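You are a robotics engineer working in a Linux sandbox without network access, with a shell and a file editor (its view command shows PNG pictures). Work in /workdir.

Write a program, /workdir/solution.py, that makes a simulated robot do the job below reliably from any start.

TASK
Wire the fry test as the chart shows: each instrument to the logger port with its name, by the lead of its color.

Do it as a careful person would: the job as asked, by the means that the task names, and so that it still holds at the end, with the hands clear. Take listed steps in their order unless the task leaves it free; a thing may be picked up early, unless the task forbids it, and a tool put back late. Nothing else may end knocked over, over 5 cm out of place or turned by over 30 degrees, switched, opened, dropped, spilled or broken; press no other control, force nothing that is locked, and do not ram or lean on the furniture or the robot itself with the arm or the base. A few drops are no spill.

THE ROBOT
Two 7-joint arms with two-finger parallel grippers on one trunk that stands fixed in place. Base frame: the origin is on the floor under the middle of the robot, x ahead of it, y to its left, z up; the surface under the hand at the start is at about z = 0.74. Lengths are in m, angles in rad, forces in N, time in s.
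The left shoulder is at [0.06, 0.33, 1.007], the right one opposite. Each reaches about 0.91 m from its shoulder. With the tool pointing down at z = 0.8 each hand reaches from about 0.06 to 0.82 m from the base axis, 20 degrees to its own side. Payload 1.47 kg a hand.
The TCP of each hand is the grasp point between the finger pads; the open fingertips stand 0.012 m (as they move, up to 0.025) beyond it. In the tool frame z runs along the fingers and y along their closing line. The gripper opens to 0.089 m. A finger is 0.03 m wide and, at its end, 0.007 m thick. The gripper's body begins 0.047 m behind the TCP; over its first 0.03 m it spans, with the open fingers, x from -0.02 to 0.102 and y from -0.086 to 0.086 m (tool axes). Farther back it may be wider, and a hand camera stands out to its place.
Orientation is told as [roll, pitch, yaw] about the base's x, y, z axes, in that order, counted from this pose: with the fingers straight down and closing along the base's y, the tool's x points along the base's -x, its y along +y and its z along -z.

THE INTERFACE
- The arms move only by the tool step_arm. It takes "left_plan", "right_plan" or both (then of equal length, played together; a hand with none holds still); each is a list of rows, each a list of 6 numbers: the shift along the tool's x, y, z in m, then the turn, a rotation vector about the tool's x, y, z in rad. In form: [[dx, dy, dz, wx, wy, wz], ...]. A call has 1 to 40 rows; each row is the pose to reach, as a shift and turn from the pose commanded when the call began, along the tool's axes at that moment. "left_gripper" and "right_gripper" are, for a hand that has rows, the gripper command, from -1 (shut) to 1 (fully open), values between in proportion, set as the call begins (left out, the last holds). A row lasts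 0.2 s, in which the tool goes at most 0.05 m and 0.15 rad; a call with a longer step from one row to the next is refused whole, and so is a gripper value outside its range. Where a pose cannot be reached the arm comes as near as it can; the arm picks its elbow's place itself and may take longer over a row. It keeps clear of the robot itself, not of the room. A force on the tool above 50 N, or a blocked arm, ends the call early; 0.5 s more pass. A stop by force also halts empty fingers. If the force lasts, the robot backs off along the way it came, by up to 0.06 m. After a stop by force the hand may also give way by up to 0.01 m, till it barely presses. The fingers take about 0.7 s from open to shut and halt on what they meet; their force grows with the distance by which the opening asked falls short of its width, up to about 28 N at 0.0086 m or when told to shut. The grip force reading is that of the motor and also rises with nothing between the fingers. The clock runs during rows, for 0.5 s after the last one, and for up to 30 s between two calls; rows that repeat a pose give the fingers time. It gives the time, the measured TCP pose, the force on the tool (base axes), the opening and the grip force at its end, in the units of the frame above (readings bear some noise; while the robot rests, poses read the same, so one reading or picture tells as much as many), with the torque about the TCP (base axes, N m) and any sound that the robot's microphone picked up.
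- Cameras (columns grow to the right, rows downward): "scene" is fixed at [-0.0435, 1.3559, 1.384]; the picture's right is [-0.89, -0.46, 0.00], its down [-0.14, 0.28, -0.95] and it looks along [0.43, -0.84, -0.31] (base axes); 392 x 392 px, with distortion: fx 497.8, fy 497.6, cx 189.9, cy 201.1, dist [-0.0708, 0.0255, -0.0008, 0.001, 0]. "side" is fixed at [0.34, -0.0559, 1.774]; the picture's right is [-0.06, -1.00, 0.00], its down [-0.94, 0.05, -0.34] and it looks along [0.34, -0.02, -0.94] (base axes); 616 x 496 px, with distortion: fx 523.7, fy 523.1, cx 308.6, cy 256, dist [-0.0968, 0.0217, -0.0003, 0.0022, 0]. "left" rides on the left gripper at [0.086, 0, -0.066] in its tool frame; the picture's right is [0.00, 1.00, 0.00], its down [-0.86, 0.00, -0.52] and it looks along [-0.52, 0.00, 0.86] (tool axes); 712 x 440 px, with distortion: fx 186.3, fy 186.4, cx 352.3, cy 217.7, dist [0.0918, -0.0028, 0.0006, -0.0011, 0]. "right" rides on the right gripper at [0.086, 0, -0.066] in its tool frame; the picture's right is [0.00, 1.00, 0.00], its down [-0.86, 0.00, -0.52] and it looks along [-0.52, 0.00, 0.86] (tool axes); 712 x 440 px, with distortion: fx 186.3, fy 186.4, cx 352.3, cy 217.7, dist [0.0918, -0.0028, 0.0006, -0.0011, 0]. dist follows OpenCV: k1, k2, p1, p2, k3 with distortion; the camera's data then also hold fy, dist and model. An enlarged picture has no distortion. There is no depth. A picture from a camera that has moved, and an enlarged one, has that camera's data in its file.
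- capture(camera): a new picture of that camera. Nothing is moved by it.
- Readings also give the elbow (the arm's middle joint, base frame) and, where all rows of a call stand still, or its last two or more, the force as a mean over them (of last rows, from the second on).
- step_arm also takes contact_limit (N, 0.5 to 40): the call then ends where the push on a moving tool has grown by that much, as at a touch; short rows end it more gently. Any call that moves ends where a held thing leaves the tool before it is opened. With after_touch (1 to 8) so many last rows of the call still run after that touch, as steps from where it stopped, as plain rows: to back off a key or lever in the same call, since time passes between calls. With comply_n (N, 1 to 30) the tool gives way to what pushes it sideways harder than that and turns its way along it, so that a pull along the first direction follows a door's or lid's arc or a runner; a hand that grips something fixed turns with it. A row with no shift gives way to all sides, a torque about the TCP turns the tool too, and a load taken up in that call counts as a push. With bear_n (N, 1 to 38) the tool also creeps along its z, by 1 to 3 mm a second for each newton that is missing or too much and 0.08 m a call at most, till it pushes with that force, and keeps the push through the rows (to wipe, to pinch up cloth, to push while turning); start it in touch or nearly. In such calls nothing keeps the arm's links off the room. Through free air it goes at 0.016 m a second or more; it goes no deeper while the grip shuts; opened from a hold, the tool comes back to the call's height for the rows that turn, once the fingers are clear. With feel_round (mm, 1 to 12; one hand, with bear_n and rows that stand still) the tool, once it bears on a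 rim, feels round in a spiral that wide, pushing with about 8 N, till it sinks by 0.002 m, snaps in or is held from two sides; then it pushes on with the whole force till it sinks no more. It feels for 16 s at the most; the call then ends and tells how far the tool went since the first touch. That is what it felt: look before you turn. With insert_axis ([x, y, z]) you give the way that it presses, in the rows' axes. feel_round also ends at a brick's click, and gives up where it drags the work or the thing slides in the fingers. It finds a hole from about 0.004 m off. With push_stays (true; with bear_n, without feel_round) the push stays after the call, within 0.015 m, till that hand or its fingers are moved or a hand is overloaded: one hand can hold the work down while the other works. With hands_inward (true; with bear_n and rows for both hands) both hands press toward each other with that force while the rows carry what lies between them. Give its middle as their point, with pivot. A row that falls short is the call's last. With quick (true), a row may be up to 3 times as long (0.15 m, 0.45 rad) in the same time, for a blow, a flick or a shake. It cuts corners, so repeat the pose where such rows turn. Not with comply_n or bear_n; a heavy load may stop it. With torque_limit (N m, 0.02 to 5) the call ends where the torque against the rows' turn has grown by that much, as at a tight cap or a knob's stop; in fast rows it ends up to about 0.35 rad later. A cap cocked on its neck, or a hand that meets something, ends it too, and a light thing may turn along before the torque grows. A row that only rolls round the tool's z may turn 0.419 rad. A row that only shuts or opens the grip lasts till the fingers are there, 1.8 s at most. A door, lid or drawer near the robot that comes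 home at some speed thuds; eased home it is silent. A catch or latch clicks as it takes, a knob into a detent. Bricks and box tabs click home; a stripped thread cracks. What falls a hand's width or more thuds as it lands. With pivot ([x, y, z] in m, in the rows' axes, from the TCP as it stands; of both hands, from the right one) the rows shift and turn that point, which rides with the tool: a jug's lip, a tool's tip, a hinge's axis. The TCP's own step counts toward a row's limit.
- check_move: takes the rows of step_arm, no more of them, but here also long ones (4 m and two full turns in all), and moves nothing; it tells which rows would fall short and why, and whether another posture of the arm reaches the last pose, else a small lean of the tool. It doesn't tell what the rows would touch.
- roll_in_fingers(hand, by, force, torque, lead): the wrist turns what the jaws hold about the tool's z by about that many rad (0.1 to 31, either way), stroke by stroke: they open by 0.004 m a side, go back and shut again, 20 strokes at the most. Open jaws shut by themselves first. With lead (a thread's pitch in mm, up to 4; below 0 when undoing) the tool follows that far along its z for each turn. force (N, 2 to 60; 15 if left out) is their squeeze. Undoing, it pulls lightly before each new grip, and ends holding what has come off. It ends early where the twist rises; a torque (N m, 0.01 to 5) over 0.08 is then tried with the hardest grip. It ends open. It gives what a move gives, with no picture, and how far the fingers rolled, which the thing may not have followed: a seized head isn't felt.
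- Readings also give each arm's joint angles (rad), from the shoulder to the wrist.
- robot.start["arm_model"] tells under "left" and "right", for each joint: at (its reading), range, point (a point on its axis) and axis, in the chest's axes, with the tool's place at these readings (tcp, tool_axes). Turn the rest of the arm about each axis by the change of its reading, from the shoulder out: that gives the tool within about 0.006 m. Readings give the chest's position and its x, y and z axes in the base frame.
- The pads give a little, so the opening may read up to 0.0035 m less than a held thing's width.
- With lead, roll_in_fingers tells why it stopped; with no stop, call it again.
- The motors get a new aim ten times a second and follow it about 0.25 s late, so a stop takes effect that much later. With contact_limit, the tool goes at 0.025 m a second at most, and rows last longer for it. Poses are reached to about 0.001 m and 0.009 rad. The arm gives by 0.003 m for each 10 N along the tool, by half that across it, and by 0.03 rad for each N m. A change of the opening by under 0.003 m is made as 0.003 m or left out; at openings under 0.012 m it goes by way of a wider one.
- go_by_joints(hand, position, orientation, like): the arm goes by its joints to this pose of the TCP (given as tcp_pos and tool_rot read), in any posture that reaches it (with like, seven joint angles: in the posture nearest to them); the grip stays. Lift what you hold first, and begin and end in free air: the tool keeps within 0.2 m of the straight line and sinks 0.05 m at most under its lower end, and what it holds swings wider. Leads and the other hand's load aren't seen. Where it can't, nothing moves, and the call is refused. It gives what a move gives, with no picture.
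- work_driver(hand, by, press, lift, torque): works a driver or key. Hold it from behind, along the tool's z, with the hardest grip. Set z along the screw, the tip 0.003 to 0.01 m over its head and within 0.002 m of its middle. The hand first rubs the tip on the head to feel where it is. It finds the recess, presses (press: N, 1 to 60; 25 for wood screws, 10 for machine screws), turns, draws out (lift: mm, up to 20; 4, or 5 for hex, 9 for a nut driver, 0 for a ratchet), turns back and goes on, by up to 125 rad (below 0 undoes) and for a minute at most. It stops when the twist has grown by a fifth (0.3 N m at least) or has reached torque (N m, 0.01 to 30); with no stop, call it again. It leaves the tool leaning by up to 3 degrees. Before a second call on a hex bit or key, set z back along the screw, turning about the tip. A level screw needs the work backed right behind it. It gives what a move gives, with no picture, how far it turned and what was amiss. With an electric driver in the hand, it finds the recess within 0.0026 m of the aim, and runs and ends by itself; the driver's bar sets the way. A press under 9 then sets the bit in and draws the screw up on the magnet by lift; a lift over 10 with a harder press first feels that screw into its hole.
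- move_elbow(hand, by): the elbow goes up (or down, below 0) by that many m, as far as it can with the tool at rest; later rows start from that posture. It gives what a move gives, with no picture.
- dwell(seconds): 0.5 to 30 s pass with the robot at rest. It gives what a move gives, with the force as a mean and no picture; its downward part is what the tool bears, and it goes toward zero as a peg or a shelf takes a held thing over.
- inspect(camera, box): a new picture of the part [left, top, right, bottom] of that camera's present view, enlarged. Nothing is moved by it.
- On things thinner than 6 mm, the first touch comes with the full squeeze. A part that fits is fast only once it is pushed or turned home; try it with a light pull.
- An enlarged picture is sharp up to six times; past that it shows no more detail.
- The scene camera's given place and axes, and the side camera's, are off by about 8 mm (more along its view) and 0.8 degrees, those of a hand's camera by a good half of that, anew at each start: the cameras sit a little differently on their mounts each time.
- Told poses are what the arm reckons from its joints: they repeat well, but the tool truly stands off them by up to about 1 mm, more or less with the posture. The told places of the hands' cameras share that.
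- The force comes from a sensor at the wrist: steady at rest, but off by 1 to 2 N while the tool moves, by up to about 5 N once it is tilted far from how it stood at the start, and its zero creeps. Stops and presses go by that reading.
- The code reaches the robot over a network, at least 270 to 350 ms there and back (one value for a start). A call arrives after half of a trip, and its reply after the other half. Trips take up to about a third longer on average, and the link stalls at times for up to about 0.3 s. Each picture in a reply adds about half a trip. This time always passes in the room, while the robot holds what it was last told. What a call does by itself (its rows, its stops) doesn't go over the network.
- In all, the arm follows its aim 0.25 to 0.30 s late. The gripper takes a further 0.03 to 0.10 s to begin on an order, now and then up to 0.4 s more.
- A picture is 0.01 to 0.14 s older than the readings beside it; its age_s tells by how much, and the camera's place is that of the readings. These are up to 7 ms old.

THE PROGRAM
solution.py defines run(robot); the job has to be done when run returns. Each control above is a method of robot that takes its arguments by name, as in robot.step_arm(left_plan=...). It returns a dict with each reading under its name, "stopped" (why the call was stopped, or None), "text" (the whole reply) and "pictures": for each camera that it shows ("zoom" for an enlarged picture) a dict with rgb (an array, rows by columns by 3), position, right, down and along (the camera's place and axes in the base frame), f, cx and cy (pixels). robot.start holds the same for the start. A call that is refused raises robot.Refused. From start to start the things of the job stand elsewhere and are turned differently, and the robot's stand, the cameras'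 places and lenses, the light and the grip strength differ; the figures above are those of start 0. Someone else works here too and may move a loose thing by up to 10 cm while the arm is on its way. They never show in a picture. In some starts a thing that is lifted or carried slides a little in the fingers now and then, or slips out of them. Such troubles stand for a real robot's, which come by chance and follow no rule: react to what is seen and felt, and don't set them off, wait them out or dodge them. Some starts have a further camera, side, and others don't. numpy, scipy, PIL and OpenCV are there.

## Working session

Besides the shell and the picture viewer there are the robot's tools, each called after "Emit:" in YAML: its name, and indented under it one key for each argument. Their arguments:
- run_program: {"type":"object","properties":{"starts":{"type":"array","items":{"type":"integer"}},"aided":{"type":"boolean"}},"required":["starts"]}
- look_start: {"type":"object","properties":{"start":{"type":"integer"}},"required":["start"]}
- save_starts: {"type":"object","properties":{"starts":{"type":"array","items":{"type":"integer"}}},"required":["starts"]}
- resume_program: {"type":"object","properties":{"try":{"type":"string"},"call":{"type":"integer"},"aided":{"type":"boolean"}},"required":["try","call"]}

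Start 0 reads:
time: 0.0
left_tcp_pos: [0.3722, 0.1214, 1.0743]
left_tool_rot: [0.0, 0.0, 0.0]
left_contact_force: [0.0, 0.0, 0.0]
left_wrist_torque: [0.0, 0.0, 0.0]
left_finger_gap: 0.0888
left_grip_force: 0.1
left_joint angles: [1.063, -0.382, -0.386, 2.08, -0.141, 1.419, -2.417]
left_elbow: [0.046, 0.3959, 1.297]
right_tcp_pos: [0.5347, -0.3622, 1.0093]
right_tool_rot: [0.0, -0.002, 0.002]
right_contact_force: [0.0, 0.0, 0.0]
right_wrist_torque: [0.0, 0.0, 0.0]
right_finger_gap: 0.0888
right_grip_force: 0.1
right_joint angles: [-1.738, -0.429, 1.461, 1.906, 0.443, 1.311, 2.73]
right_elbow: [0.131, -0.2229, 1.276]
chest position: [-0.0, 0.0001, 1.007]
chest axes: [[1.0, 0.0, 0.0], [0.0, 1.0, 0.0], [0.0, 0.0, 1.0]]
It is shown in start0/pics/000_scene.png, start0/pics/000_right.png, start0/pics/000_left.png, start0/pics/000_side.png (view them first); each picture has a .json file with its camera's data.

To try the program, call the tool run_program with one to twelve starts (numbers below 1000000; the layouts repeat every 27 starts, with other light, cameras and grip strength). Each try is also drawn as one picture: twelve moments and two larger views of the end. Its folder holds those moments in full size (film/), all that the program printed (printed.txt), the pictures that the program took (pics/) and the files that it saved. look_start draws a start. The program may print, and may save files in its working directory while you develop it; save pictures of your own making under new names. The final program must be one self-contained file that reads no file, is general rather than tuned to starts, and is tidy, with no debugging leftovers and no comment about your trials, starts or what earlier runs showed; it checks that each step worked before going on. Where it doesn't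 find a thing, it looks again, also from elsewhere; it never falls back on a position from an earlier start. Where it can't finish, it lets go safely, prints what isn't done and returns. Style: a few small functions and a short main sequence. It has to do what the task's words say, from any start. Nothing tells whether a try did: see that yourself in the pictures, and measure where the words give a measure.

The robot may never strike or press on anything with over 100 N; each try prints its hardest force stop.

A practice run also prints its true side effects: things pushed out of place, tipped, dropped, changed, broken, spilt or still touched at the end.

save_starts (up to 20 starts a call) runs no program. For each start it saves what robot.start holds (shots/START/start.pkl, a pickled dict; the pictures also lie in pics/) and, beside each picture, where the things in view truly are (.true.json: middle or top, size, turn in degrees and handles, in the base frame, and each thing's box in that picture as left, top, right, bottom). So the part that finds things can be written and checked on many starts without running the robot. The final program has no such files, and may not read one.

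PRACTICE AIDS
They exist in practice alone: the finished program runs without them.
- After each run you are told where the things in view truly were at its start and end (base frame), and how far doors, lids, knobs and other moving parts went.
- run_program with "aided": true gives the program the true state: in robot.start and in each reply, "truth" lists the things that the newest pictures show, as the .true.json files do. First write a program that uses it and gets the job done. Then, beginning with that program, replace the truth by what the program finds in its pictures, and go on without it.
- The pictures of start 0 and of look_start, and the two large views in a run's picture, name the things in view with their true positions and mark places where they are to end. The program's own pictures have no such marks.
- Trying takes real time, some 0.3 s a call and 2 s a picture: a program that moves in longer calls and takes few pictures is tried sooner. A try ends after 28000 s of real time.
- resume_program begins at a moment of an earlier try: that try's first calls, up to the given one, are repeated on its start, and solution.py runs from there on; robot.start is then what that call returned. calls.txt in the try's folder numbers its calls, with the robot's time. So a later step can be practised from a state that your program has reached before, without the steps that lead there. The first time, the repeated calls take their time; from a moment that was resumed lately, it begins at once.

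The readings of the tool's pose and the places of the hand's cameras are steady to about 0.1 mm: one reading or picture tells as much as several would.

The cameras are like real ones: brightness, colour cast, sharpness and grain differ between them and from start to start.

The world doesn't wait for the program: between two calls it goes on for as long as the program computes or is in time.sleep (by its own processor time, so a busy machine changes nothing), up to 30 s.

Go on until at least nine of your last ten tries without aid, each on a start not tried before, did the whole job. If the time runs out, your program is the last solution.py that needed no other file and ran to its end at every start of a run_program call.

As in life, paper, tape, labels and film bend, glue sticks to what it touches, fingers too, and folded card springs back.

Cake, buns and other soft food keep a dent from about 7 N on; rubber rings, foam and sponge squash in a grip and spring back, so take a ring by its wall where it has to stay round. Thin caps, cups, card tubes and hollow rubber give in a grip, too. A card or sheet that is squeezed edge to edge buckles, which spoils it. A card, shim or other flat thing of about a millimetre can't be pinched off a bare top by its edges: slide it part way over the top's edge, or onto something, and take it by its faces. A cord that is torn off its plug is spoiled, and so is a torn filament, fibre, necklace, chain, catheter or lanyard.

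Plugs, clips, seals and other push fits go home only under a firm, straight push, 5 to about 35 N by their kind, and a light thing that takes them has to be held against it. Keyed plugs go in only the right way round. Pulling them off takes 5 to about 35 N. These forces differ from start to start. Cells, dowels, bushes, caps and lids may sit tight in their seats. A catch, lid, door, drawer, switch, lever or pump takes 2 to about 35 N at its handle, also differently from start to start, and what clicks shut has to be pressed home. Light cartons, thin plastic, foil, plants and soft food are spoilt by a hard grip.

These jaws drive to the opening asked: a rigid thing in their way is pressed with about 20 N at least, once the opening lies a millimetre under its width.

```bash
cd /workdir; ls -laR . | head -50; cat start0/pics/*.json; nproc; free -g; python3 -c "import cv2, numpy, scipy; print(cv2.__version__, numpy.__version__, scipy.__version__)"; pip list 2>/dev/null
```

```text
.:
total 16
drwxr-xr-x  4 agent agent 4096 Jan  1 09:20 .
drwxr-xr-x 22 root  root  4096 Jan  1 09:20 ..
drwxr-xr-x  2 agent agent 4096 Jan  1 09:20 pics
drwxr-xr-x  3 agent agent 4096 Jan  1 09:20 start0

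./pics:
total 8
drwxr-xr-x 2 agent agent 4096 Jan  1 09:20 .
drwxr-xr-x 4 agent agent 4096 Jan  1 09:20 ..

./start0:
total 12
drwxr-xr-x 3 agent agent 4096 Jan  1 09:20 .
drwxr-xr-x 4 agent agent 4096 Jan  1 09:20 ..
drwxr-xr-x 2 agent agent 4096 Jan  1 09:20 pics

./start0/pics:
total 1540
drwxr-xr-x 2 agent agent   4096 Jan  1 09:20 .
drwxr-xr-x 3 agent agent   4096 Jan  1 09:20 ..
-rw-r--r-- 1 agent agent    273 Jan  1  1970 000_left.json
-rw-r--r-- 1 agent agent 456716 Jan  1  1970 000_left.png
-rw-r--r-- 1 agent agent    272 Jan  1  1970 000_right.json
-rw-r--r-- 1 agent agent 474927 Jan  1  1970 000_right.png
-rw-r--r-- 1 agent agent    273 Jan  1  1970 000_scene.json
-rw-r--r-- 1 agent agent 248262 Jan  1  1970 000_scene.png
-rw-r--r-- 1 agent agent    276 Jan  1  1970 000_side.json
-rw-r--r-- 1 agent agent 364609 Jan  1  1970 000_side.png
{"position": [0.2857, 0.1213, 1.1413], "right": [0.0001, 1.0, 0.001], "down": [0.8562, -0.0006, 0.5167], "along": [0.5167, 0.0009, -0.8562], "f": 186.3, "cx": 352.3, "cy": 217.7, "fy": 186.4, "dist": [0.0918, -0.0028, 0.0006, -0.0011, 0], "model": "radial", "age_s": 0.071}{"position": [0.4475, -0.3613, 1.0758], "right": [-0.0016, 1.0, 0.0015], "down": [0.855, 0.0006, 0.5187], "along": [0.5187, 0.0022, -0.855], "f": 186.3, "cx": 352.3, "cy": 217.7, "fy": 186.4, "dist": [0.0918, -0.0028, 0.0006, -0.0011, 0], "model": "radial", "age_s": 0.09}{"position": [-0.0435, 1.3559, 1.384], "right": [-0.889, -0.4578, 0.0], "down": [-0.143, 0.2776, -0.95], "along": [0.4349, -0.8446, -0.3123], "f": 497.8, "cx": 189.9, "cy": 201.1, "fy": 497.6, "dist": [-0.0708, 0.0255, -0.0008, 0.001, 0], "model": "radial", "age_s": 0.072}{"position": [0.34, -0.0559, 1.774], "right": [-0.0578, -0.9983, 0.0], "down": [-0.9397, 0.0544, -0.3377], "along": [0.3371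, -0.0195, -0.9413], "f": 523.7, "cx": 308.6, "cy": 256.0, "fy": 523.1, "dist": [-0.0968, 0.0217, -0.0003, 0.0022, 0], "model": "radial", "age_s": 0.078}2
               total        used        free      shared  buff/cache   available
Mem:               3           0           3           0           0           3
Swap:              0           0           0
4.12.0 2.3.5 1.16.1
```

View /workdir/start0/pics/000_scene.png

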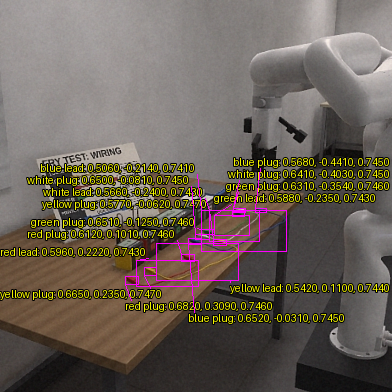

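View /workdir/start0/pics/000_side.png

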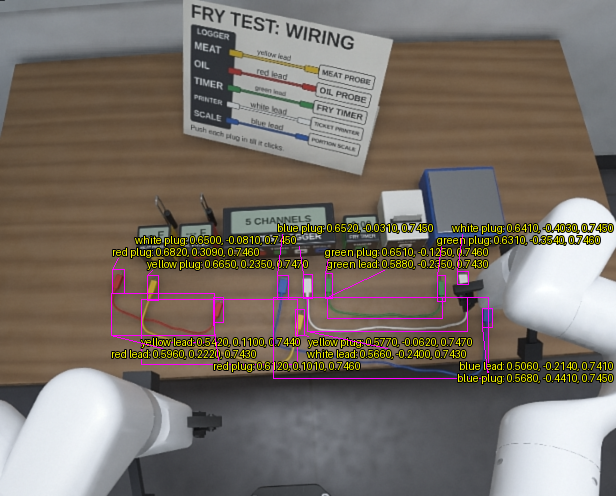

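View /workdir/start0/pics/000_left.png

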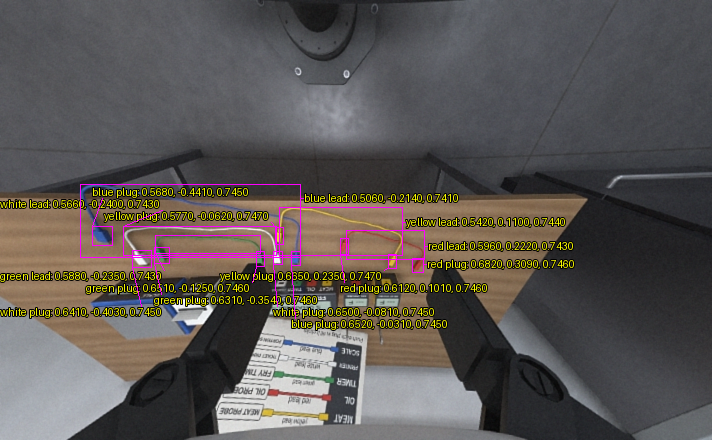

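View /workdir/start0/pics/000_right.png

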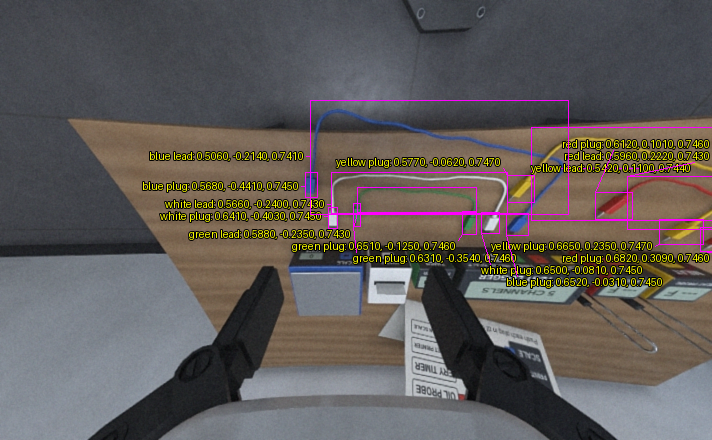

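Emit:
save_starts:
  starts: [0,1,2,3,4,5,6,7,8,9,10,11,12,13,14,15,16,17,18,19]

```text
shots/0: start.pkl, pics/000_scene.true.json, pics/000_right.true.json, pics/000_left.true.json, pics/000_side.true.json
shots/1: start.pkl, pics/000_scene.true.json, pics/000_right.true.json, pics/000_left.true.json, pics/000_side.true.json
shots/2: start.pkl, pics/000_scene.true.json, pics/000_right.true.json, pics/000_left.true.json, pics/000_side.true.json
shots/3: start.pkl, pics/000_scene.true.json, pics/000_right.true.json, pics/000_left.true.json, pics/000_side.true.json
shots/4: start.pkl, pics/000_scene.true.json, pics/000_right.true.json, pics/000_left.true.json, pics/000_side.true.json
shots/5: start.pkl, pics/000_scene.true.json, pics/000_right.true.json, pics/000_left.true.json, pics/000_side.true.json
shots/6: start.pkl, pics/000_scene.true.json, pics/000_right.true.json, pics/000_left.true.json, pics/000_side.true.json
shots/7: start.pkl, pics/000_scene.true.json, pics/000_right.true.json, pics/000_left.true.json, pics/000_side.true.json
shots/8: start.pkl, pics/000_scene.true.json, pics/000_right.true.json, pics/000_left.true.json, pics/000_side.true.json
shots/9: start.pkl, pics/000_scene.true.json, pics/000_right.true.json, pics/000_left.true.json, pics/000_side.true.json
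shots/10: start.pkl, pics/000_scene.true.json, pics/000_right.true.json, pics/000_left.true.json, pics/000_side.true.json
shots/11: start.pkl, pics/000_scene.true.json, pics/000_right.true.json, pics/000_left.true.json, pics/000_side.true.json
shots/12: start.pkl, pics/000_scene.true.json, pics/000_right.true.json, pics/000_left.true.json, pics/000_side.true.json
shots/13: start.pkl, pics/000_scene.true.json, pics/000_right.true.json, pics/000_left.true.json, pics/000_side.true.json
shots/14: start.pkl, pics/000_scene.true.json, pics/000_right.true.json, pics/000_left.true.json, pics/000_side.true.json
shots/15: start.pkl, pics/000_scene.true.json, pics/000_right.true.json, pics/000_left.true.json, pics/000_side.true.json
shots/16: start.pkl, pics/000_scene.true.json, pics/000_right.true.json, pics/000_left.true.json, pics/000_side.true.json
shots/17: start.pkl, pics/000_scene.true.json, pics/000_right.true.json, pics/000_left.true.json, pics/000_side.true.json
shots/18: start.pkl, pics/000_scene.true.json, pics/000_right.true.json, pics/000_left.true.json, pics/000_side.true.json
shots/19: start.pkl, pics/000_scene.true.json, pics/000_right.true.json, pics/000_left.true.json, pics/000_side.true.json
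```

Emit:
save_starts:
  starts: [20,21,22,23,24,25,26]

```text
shots/20: start.pkl, pics/000_scene.true.json, pics/000_right.true.json, pics/000_left.true.json, pics/000_side.true.json
shots/21: start.pkl, pics/000_scene.true.json, pics/000_right.true.json, pics/000_left.true.json, pics/000_side.true.json
shots/22: start.pkl, pics/000_scene.true.json, pics/000_right.true.json, pics/000_left.true.json, pics/000_side.true.json
shots/23: start.pkl, pics/000_scene.true.json, pics/000_right.true.json, pics/000_left.true.json, pics/000_side.true.json
shots/24: start.pkl, pics/000_scene.true.json, pics/000_right.true.json, pics/000_left.true.json, pics/000_side.true.json
shots/25: start.pkl, pics/000_scene.true.json, pics/000_right.true.json, pics/000_left.true.json, pics/000_side.true.json
shots/26: start.pkl, pics/000_scene.true.json, pics/000_right.true.json, pics/000_left.true.json, pics/000_side.true.json
```

```bash
cd /workdir; ls -R shots/0; cat shots/0/pics/000_side.true.json; echo; python3 -c "
import pickle
d=pickle.load(open('shots/0/start.pkl','rb'))
for k,v in d.items():
    if k=='pictures':
        for c,p in v.items(): print(c,{a:(b if a!='rgb' else b.shape) for a,b in p.items()})
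    else: print(k,':',v)
"
```

```text
shots/0:
pics
start.pkl

shots/0/pics:
000_left.json
000_left.png
000_left.true.json
000_right.json
000_right.png
000_right.true.json
000_scene.json
000_scene.png
000_scene.true.json
000_side.json
000_side.png
000_side.true.json
{"time_s": 0.0, "things": [{"name": "yellow lead", "centre": [0.542, 0.11, 0.744], "corners": [[0.581, 0.251, 0.745], [0.5, -0.029, 0.745], [0.554, -0.055, 0.747], [0.641, 0.243, 0.747]], "top_z": 0.747, "box": [141, 299, 297, 364]}, {"name": "yellow plug", "centre": [0.665, 0.235, 0.747], "size": [0.013, 0.013, 0.054], "yaw": -106.0, "tilt": 89, "foot_top_z": [0.74, 0.754], "box": [147, 275, 158, 300]}, {"name": "yellow plug", "centre": [0.577, -0.062, 0.747], "size": [0.013, 0.013, 0.054], "yaw": -106.0, "tilt": 89, "foot_top_z": [0.74, 0.754], "box": [295, 309, 304, 335]}, {"name": "red lead", "centre": [0.596, 0.222, 0.743], "corners": [[0.635, 0.318, 0.743], [0.57, 0.122, 0.743], [0.588, 0.109, 0.746], [0.658, 0.317, 0.746]], "top_z": 0.746, "box": [111, 293, 214, 335]}, {"name": "red plug", "centre": [0.682, 0.309, 0.746], "size": [0.013, 0.013, 0.054], "yaw": -109.0, "tilt": 90, "foot_top_z": [0.74, 0.753], "box": [112, 269, 124, 293]}, {"name": "red plug", "centre": [0.612, 0.101, 0.746], "size": [0.013, 0.013, 0.054], "yaw": -109.0, "tilt": 90, "foot_top_z": [0.74, 0.753], "box": [213, 297, 223, 322]}, {"name": "green lead", "centre": [0.588, -0.235, 0.743], "corners": [[0.604, -0.127, 0.743], [0.582, -0.34, 0.743], [0.606, -0.352, 0.746], [0.626, -0.122, 0.746]], "top_z": 0.746, "box": [327, 297, 442, 318]}, {"name": "green plug", "centre": [0.651, -0.125, 0.746], "size": [0.013, 0.013, 0.054], "yaw": -95.0, "tilt": 90, "foot_top_z": [0.74, 0.753], "box": [325, 273, 332, 298]}, {"name": "green plug",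 "centre": [0.631, -0.354, 0.746], "size": [0.013, 0.013, 0.054], "yaw": -95.0, "tilt": 90, "foot_top_z": [0.74, 0.753], "box": [437, 275, 445, 301]}, {"name": "white lead", "centre": [0.566, -0.24, 0.743], "corners": [[0.568, -0.089, 0.743], [0.563, -0.394, 0.743], [0.618, -0.402, 0.745], [0.628, -0.08, 0.745]], "top_z": 0.745, "box": [307, 297, 467, 331]}, {"name": "white plug", "centre": [0.65, -0.081, 0.745], "size": [0.018, 0.011, 0.049], "yaw": -92.0, "tilt": 90, "foot_top_z": [0.74, 0.751], "box": [303, 274, 312, 298]}, {"name": "white plug", "centre": [0.641, -0.403, 0.745], "size": [0.018, 0.011, 0.049], "yaw": -92.0, "tilt": 90, "foot_top_z": [0.74, 0.751], "box": [457, 271, 468, 284]}, {"name": "blue lead", "centre": [0.506, -0.214, 0.741], "corners": [[0.54, -0.012, 0.743], [0.458, -0.408, 0.74], [0.546, -0.436, 0.745], [0.63, -0.027, 0.746]], "top_z": 0.746, "box": [273, 297, 488, 378]}, {"name": "blue plug", "centre": [0.652, -0.031, 0.745], "size": [0.018, 0.011, 0.049], "yaw": -102.0, "tilt": 90, "foot_top_z": [0.74, 0.751], "box": [277, 275, 288, 299]}, {"name": "blue plug", "centre": [0.568, -0.441, 0.745], "size": [0.018, 0.011, 0.049], "yaw": -102.0, "tilt": 90, "foot_top_z": [0.74, 0.751], "box": [482, 308, 492, 327]}]}
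stopped : None
text : time: 0.0
left_tcp_pos: [0.3722, 0.1214, 1.0743]
left_tool_rot: [0.0, 0.0, 0.0]
left_contact_force: [0.0, 0.0, 0.0]
left_wrist_torque: [0.0, 0.0, 0.0]
left_finger_gap: 0.0888
left_grip_force: 0.1
left_joint angles: [1.063, -0.382, -0.386, 2.08, -0.141, 1.419, -2.417]
left_elbow: [0.046, 0.3959, 1.297]
right_tcp_pos: [0.5347, -0.3622, 1.0093]
right_tool_rot: [0.0, -0.002, 0.002]
right_contact_force: [0.0, 0.0, 0.0]
right_wrist_torque: [0.0, 0.0, 0.0]
right_finger_gap: 0.0888
right_grip_force: 0.1
right_joint angles: [-1.738, -0.429, 1.461, 1.906, 0.443, 1.311, 2.73]
right_elbow: [0.131, -0.2229, 1.276]
chest position: [-0.0, 0.0001, 1.007]
chest axes: [[1.0, 0.0, 0.0], [0.0, 1.0, 0.0], [0.0, 0.0, 1.0]]
time : 0.0
left_tcp_pos : [0.3722, 0.1214, 1.0743]
left_tool_rot : [0.0, 0.0, 0.0]
left_contact_force : [0.0, 0.0, 0.0]
left_wrist_torque : [0.0, 0.0, 0.0]
left_finger_gap : 0.0888
left_grip_force : 0.1
left_joint angles : [1.063, -0.382, -0.386, 2.08, -0.141, 1.419, -2.417]
left_elbow : [0.046, 0.3959, 1.297]
right_tcp_pos : [0.5347, -0.3622, 1.0093]
right_tool_rot : [0.0, -0.002, 0.002]
right_contact_force : [0.0, 0.0, 0.0]
right_wrist_torque : [0.0, 0.0, 0.0]
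right_finger_gap : 0.0888
right_grip_force : 0.1
right_joint angles : [-1.738, -0.429, 1.461, 1.906, 0.443, 1.311, 2.73]
right_elbow : [0.131, -0.2229, 1.276]
chest position : [-0.0, 0.0001, 1.007]
chest axes : [[1.0, 0.0, 0.0], [0.0, 1.0, 0.0], [0.0, 0.0, 1.0]]
scene {'position': array([-0.0435,  1.3559,  1.384 ]), 'right': array([-0.889 , -0.4578,  0.    ]), 'down': array([-0.143 ,  0.2776, -0.95  ]), 'along': array([ 0.4349, -0.8446, -0.3123]), 'f': 497.8, 'cx': 189.9, 'cy': 201.1, 'fy': 497.6, 'dist': array([-0.0708,  0.0255, -0.0008,  0.001 ,  0.    ]), 'model': 'radial', 'age_s': 0.072, 'rgb': (392, 392, 3)}
right {'position': array([ 0.4475, -0.3613,  1.0758]), 'right': array([-0.0016,  1.    ,  0.0015]), 'down': array([8.550e-01, 6.000e-04, 5.187e-01]), 'along': array([ 0.5187,  0.0022, -0.855 ]), 'f': 186.3, 'cx': 352.3, 'cy': 217.7, 'fy': 186.4, 'dist': array([ 0.0918, -0.0028,  0.0006, -0.0011,  0.    ]), 'model': 'radial', 'age_s': 0.09, 'rgb': (440, 712, 3)}
left {'position': array([0.2857, 0.1213, 1.1413]), 'right': array([1.e-04, 1.e+00, 1.e-03]), 'down': array([ 8.562e-01, -6.000e-04,  5.167e-01]), 'along': array([ 0.5167,  0.0009, -0.8562]), 'f': 186.3, 'cx': 352.3, 'cy': 217.7, 'fy': 186.4, 'dist': array([ 0.0918, -0.0028,  0.0006, -0.0011,  0.    ]), 'model': 'radial', 'age_s': 0.071, 'rgb': (440, 712, 3)}
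side {'position': array([ 0.34  , -0.0559,  1.774 ]), 'right': array([-0.0578, -0.9983,  0.    ]), 'down': array([-0.9397,  0.0544, -0.3377]), 'along': array([ 0.3371, -0.0195, -0.9413]), 'f': 523.7, 'cx': 308.6, 'cy': 256.0, 'fy': 523.1, 'dist': array([-0.0968,  0.0217, -0.0003,  0.0022,  0.    ]), 'model': 'radial', 'age_s': 0.078, 'rgb': (496, 616, 3)}
arm_model : {'left': {'at': [1.06291, -0.38258, -0.38502, 2.08061, -0.14224, 1.4193, -2.41658], 'range': [[-3.05433, 3.05433], [-2.02458, 2.05949], [-3.05433, 3.05433], [-0.05236, 3.15905], [-3.05433, 3.05433], [-1.65806, 3.10669], [-3.05433, 3.05433]], 'point': [[0.06, 0.33, 0.0], [0.06, 0.33, 0.0], [0.0068, 0.4256, 0.2718], [0.046, 0.3957, 0.29], [0.3154, 0.1718, 0.3142], [0.3154, 0.1718, 0.3142], [0.3723, 0.1214, 0.2172]], 'axis': [[0.0, 0.0, -1.0], [0.8738, 0.4864, 0.0], [0.1816, -0.3262, -0.9277], [0.6403, 0.7552, -0.1402], [-0.7401, 0.6555, 0.1507], [0.663, 0.7486, -0.0001], [-0.0001, 0.0003, 1.0]], 'slides': [False, False, False, False, False, False, False], 'tcp': [0.3723, 0.1213, 0.0674], 'tool_axes': [[-1.0, -0.0002, -0.0001], [-0.0002, 1.0, -0.0003], [0.0001, -0.0003, -1.0]]}, 'right': {'at': [-1.73765, -0.4297, 1.45997, 1.90625, 0.44384, 1.31057, 2.73022], 'range': [[-3.05433, 3.05433], [-2.02458, 2.05949], [-3.05433, 3.05433], [-0.05236, 3.15905], [-3.05433, 3.05433], [-1.65806, 3.10669], [-3.05433, 3.05433]], 'point': [[0.06, -0.33, 0.0], [0.06, -0.33, 0.0], [0.0803, -0.2096, 0.2664], [0.1308, -0.2235, 0.2688], [0.4643, -0.3319, 0.2489], [0.4643, -0.3319, 0.2489], [0.5342, -0.3621, 0.152]], 'axis': [[0.0, 0.0, 1.0], [0.9861, -0.166, 0.0], [0.0692, 0.4109, 0.9091], [0.2591, 0.8726, -0.4141], [0.8869, -0.3847, -0.2557], [0.3982, 0.9173, 0.0012], [0.002, 0.0005, -1.0]], 'slides': [False, False, False, False,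 False, False, False], 'tcp': [0.5345, -0.3621, 0.0022], 'tool_axes': [[-1.0, -0.0018, -0.002], [-0.0018, 1.0, 0.0005], [0.002, 0.0005, -1.0]]}}
```

```bash
cd /workdir; mkdir -p v; python3 -c "
import pickle, cv2, numpy as np
ims=[]
for s in range(27):
    d=pickle.load(open(f'shots/{s}/start.pkl','rb'))
    p=d['pictures']
    print(s,list(p), d['left_tcp_pos'], d['right_tcp_pos'], d['left_tool_rot'], d['right_tool_rot'], d['chest position'])
    if 'side' in p:
        im=p['side']['rgb'][:,:,::-1].copy()
        cv2.putText(im,str(s),(5,25),0,1,(0,255,255),2)
        ims.append(im)
for k in range(0,len(ims),4):
    g=ims[k:k+4]
    while len(g)<4: g.append(g[0]*0)
    cv2.imwrite(f'v/side{k//4}.png',np.vstack([np.hstack(g[:2]),np.hstack(g[2:])]))
"
```

```text
0 ['scene', 'right', 'left', 'side'] [0.3722, 0.1214, 1.0743] [0.5347, -0.3622, 1.0093] [0.0, 0.0, 0.0] [0.0, -0.002, 0.002] [-0.0, 0.0001, 1.007]
1 ['scene', 'right', 'left', 'side'] [0.3408, 0.6158, 1.1137] [0.4442, -0.1304, 1.0146] [0.002, 0.0, 0.0] [0.0, 0.0, 0.0] [-0.0001, 0.0001, 1.0069]
2 ['scene', 'right', 'left', 'side'] [0.3778, 0.1035, 1.079] [0.4241, -0.1849, 1.0082] [0.0, 0.0, 0.002] [0.002, 0.0, 0.002] [0.0001, -0.0001, 1.0069]
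3 ['scene', 'right', 'left', 'side'] [0.3763, 0.1081, 1.0855] [0.4868, -0.3345, 1.0139] [0.0, 0.0, 0.0] [0.0, 0.0, 0.0] [-0.0001, 0.0002, 1.0071]
4 ['scene', 'right', 'left', 'side'] [0.4201, 0.1941, 1.0411] [0.4344, -0.1607, 1.0677] [0.0, 0.0, 0.0] [0.0, -0.002, -0.002] [-0.0001, 0.0001, 1.0069]
5 ['scene', 'right', 'left', 'side'] [0.3703, 0.1278, 1.1114] [0.4799, -0.2732, 1.0142] [0.002, 0.002, 0.0] [0.0, 0.0, 0.0] [0.0, 0.0001, 1.0071]
6 ['scene', 'right', 'left', 'side'] [0.4108, 0.2141, 1.051] [0.438, -0.1502, 1.0666] [0.0, -0.002, 0.002] [0.0, 0.0, 0.0] [0.0, 0.0001, 1.0071]
7 ['scene', 'right', 'left', 'side'] [0.3958, 0.2399, 1.0752] [0.4456, -0.1248, 1.0478] [0.0, -0.002, 0.0] [0.0, 0.0, 0.0] [0.0002, 0.0, 1.007]
8 ['scene', 'right', 'left', 'side'] [0.4595, 0.3066, 1.0285] [0.4454, -0.1257, 1.0453] [0.0, 0.0, 0.001] [0.002, 0.0, -0.002] [0.0001, -0.0001, 1.007]
9 ['scene', 'right', 'left', 'side'] [0.4271, 0.1781, 1.0326] [0.422, -0.19, 1.0516] [0.0, 0.0, 0.0] [0.0, -0.002, -0.002] [-0.0, 0.0, 1.007]
10 ['scene', 'right', 'left', 'side'] [0.4423, 0.1348, 1.049] [0.4293, -0.1717, 1.0658] [0.0, 0.0, -0.002] [-0.002, 0.0, 0.0] [0.0, -0.0001, 1.0069]
11 ['scene', 'right', 'left', 'side'] [0.3164, 0.6375, 1.1076] [0.4546, -0.0888, 1.0284] [0.0, 0.0, 0.0] [0.0, 0.0, -0.002] [-0.0002, -0.0001, 1.007]
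12 ['scene', 'right', 'left', 'side'] [0.3532, 0.1708, 1.0982] [0.4063, -0.2214, 1.0625] [0.0, 0.0, 0.004] [0.0, 0.0, 0.0] [-0.0001, -0.0, 1.0069]
13 ['scene', 'right', 'left', 'side'] [0.441, 0.1407, 1.0541] [0.4022, -0.2289, 1.1001] [0.0, 0.0, 0.0] [0.0, 0.0, 0.0] [-0.0001, 0.0002, 1.007]
14 ['scene', 'right', 'left', 'side'] [0.362, 0.1497, 1.095] [0.3658, -0.1397, 1.1019] [0.0, 0.0, 0.0] [0.002, -0.002, 0.002] [-0.0, 0.0001, 1.0071]
15 ['scene', 'right', 'left', 'side'] [0.365, 0.1409, 1.0775] [0.4695, -0.2415, 1.0138] [0.0, 0.0, 0.0] [0.0, 0.0, 0.0] [0.0, -0.0, 1.007]
16 ['scene', 'right', 'left', 'side'] [0.4315, 0.1679, 1.0368] [0.3908, -0.2476, 1.086] [0.0, 0.0, 0.0] [0.0, 0.0, 0.0] [-0.0002, -0.0, 1.007]
17 ['scene', 'right', 'left', 'side'] [0.3776, 0.1031, 1.1092] [0.4008, -0.2319, 1.0986] [0.0, 0.0, 0.0] [0.0, -0.002, 0.0] [-0.0001, -0.0, 1.007]
18 ['scene', 'right', 'left', 'side'] [0.4328, 0.1644, 1.0679] [0.4096, -0.2158, 1.0871] [0.0, 0.0, 0.0] [0.0, 0.0, 0.0] [0.0001, -0.0001, 1.007]
19 ['scene', 'right', 'left', 'side'] [0.367, 0.1377, 1.0879] [0.4353, -0.1573, 1.0668] [0.0, 0.0, 0.002] [0.0, -0.002, -0.002] [-0.0, -0.0001, 1.0069]
20 ['scene', 'right', 'left', 'side'] [0.4175, 0.1994, 1.0755] [0.3663, -0.1363, 1.0963] [0.0, 0.0, 0.0] [0.0, 0.0, 0.002] [-0.0001, -0.0, 1.0069]
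21 ['scene', 'right', 'left', 'side'] [0.4413, 0.1391, 1.0616] [0.3581, -0.1567, 1.0872] [0.002, 0.002, 0.001] [-0.002, 0.002, 0.002] [0.0002, 0.0002, 1.007]
22 ['scene', 'right', 'left', 'side'] [0.3833, 0.0797, 1.1072] [0.4196, -0.1952, 1.0362] [0.0, 0.0, 0.002] [0.0, 0.0, 0.0] [-0.0001, -0.0001, 1.0071]
23 ['scene', 'right', 'left', 'side'] [0.4565, 0.0759, 1.0442] [0.4866, -0.3375, 1.0289] [0.0, 0.0, 0.0] [0.0, 0.0, -0.002] [-0.0001, 0.0001, 1.007]
24 ['scene', 'right', 'left', 'side'] [0.3808, 0.0916, 1.0942] [0.378, -0.2664, 1.116] [0.0, 0.0, 0.0] [0.0, 0.0, -0.002] [0.0001, -0.0001, 1.0071]
25 ['scene', 'right', 'left', 'side'] [0.4417, 0.1395, 1.0604] [0.4343, -0.1619, 1.0627] [-0.002, -0.002, 0.002] [0.0, -0.003, 0.002] [-0.0, 0.0001, 1.0069]
26 ['scene', 'right', 'left', 'side'] [0.4346, 0.1596, 1.0473] [0.3904, -0.2481, 1.0848] [0.002, 0.002, 0.0] [0.0, 0.0, 0.0] [-0.0, -0.0001, 1.0069]
```

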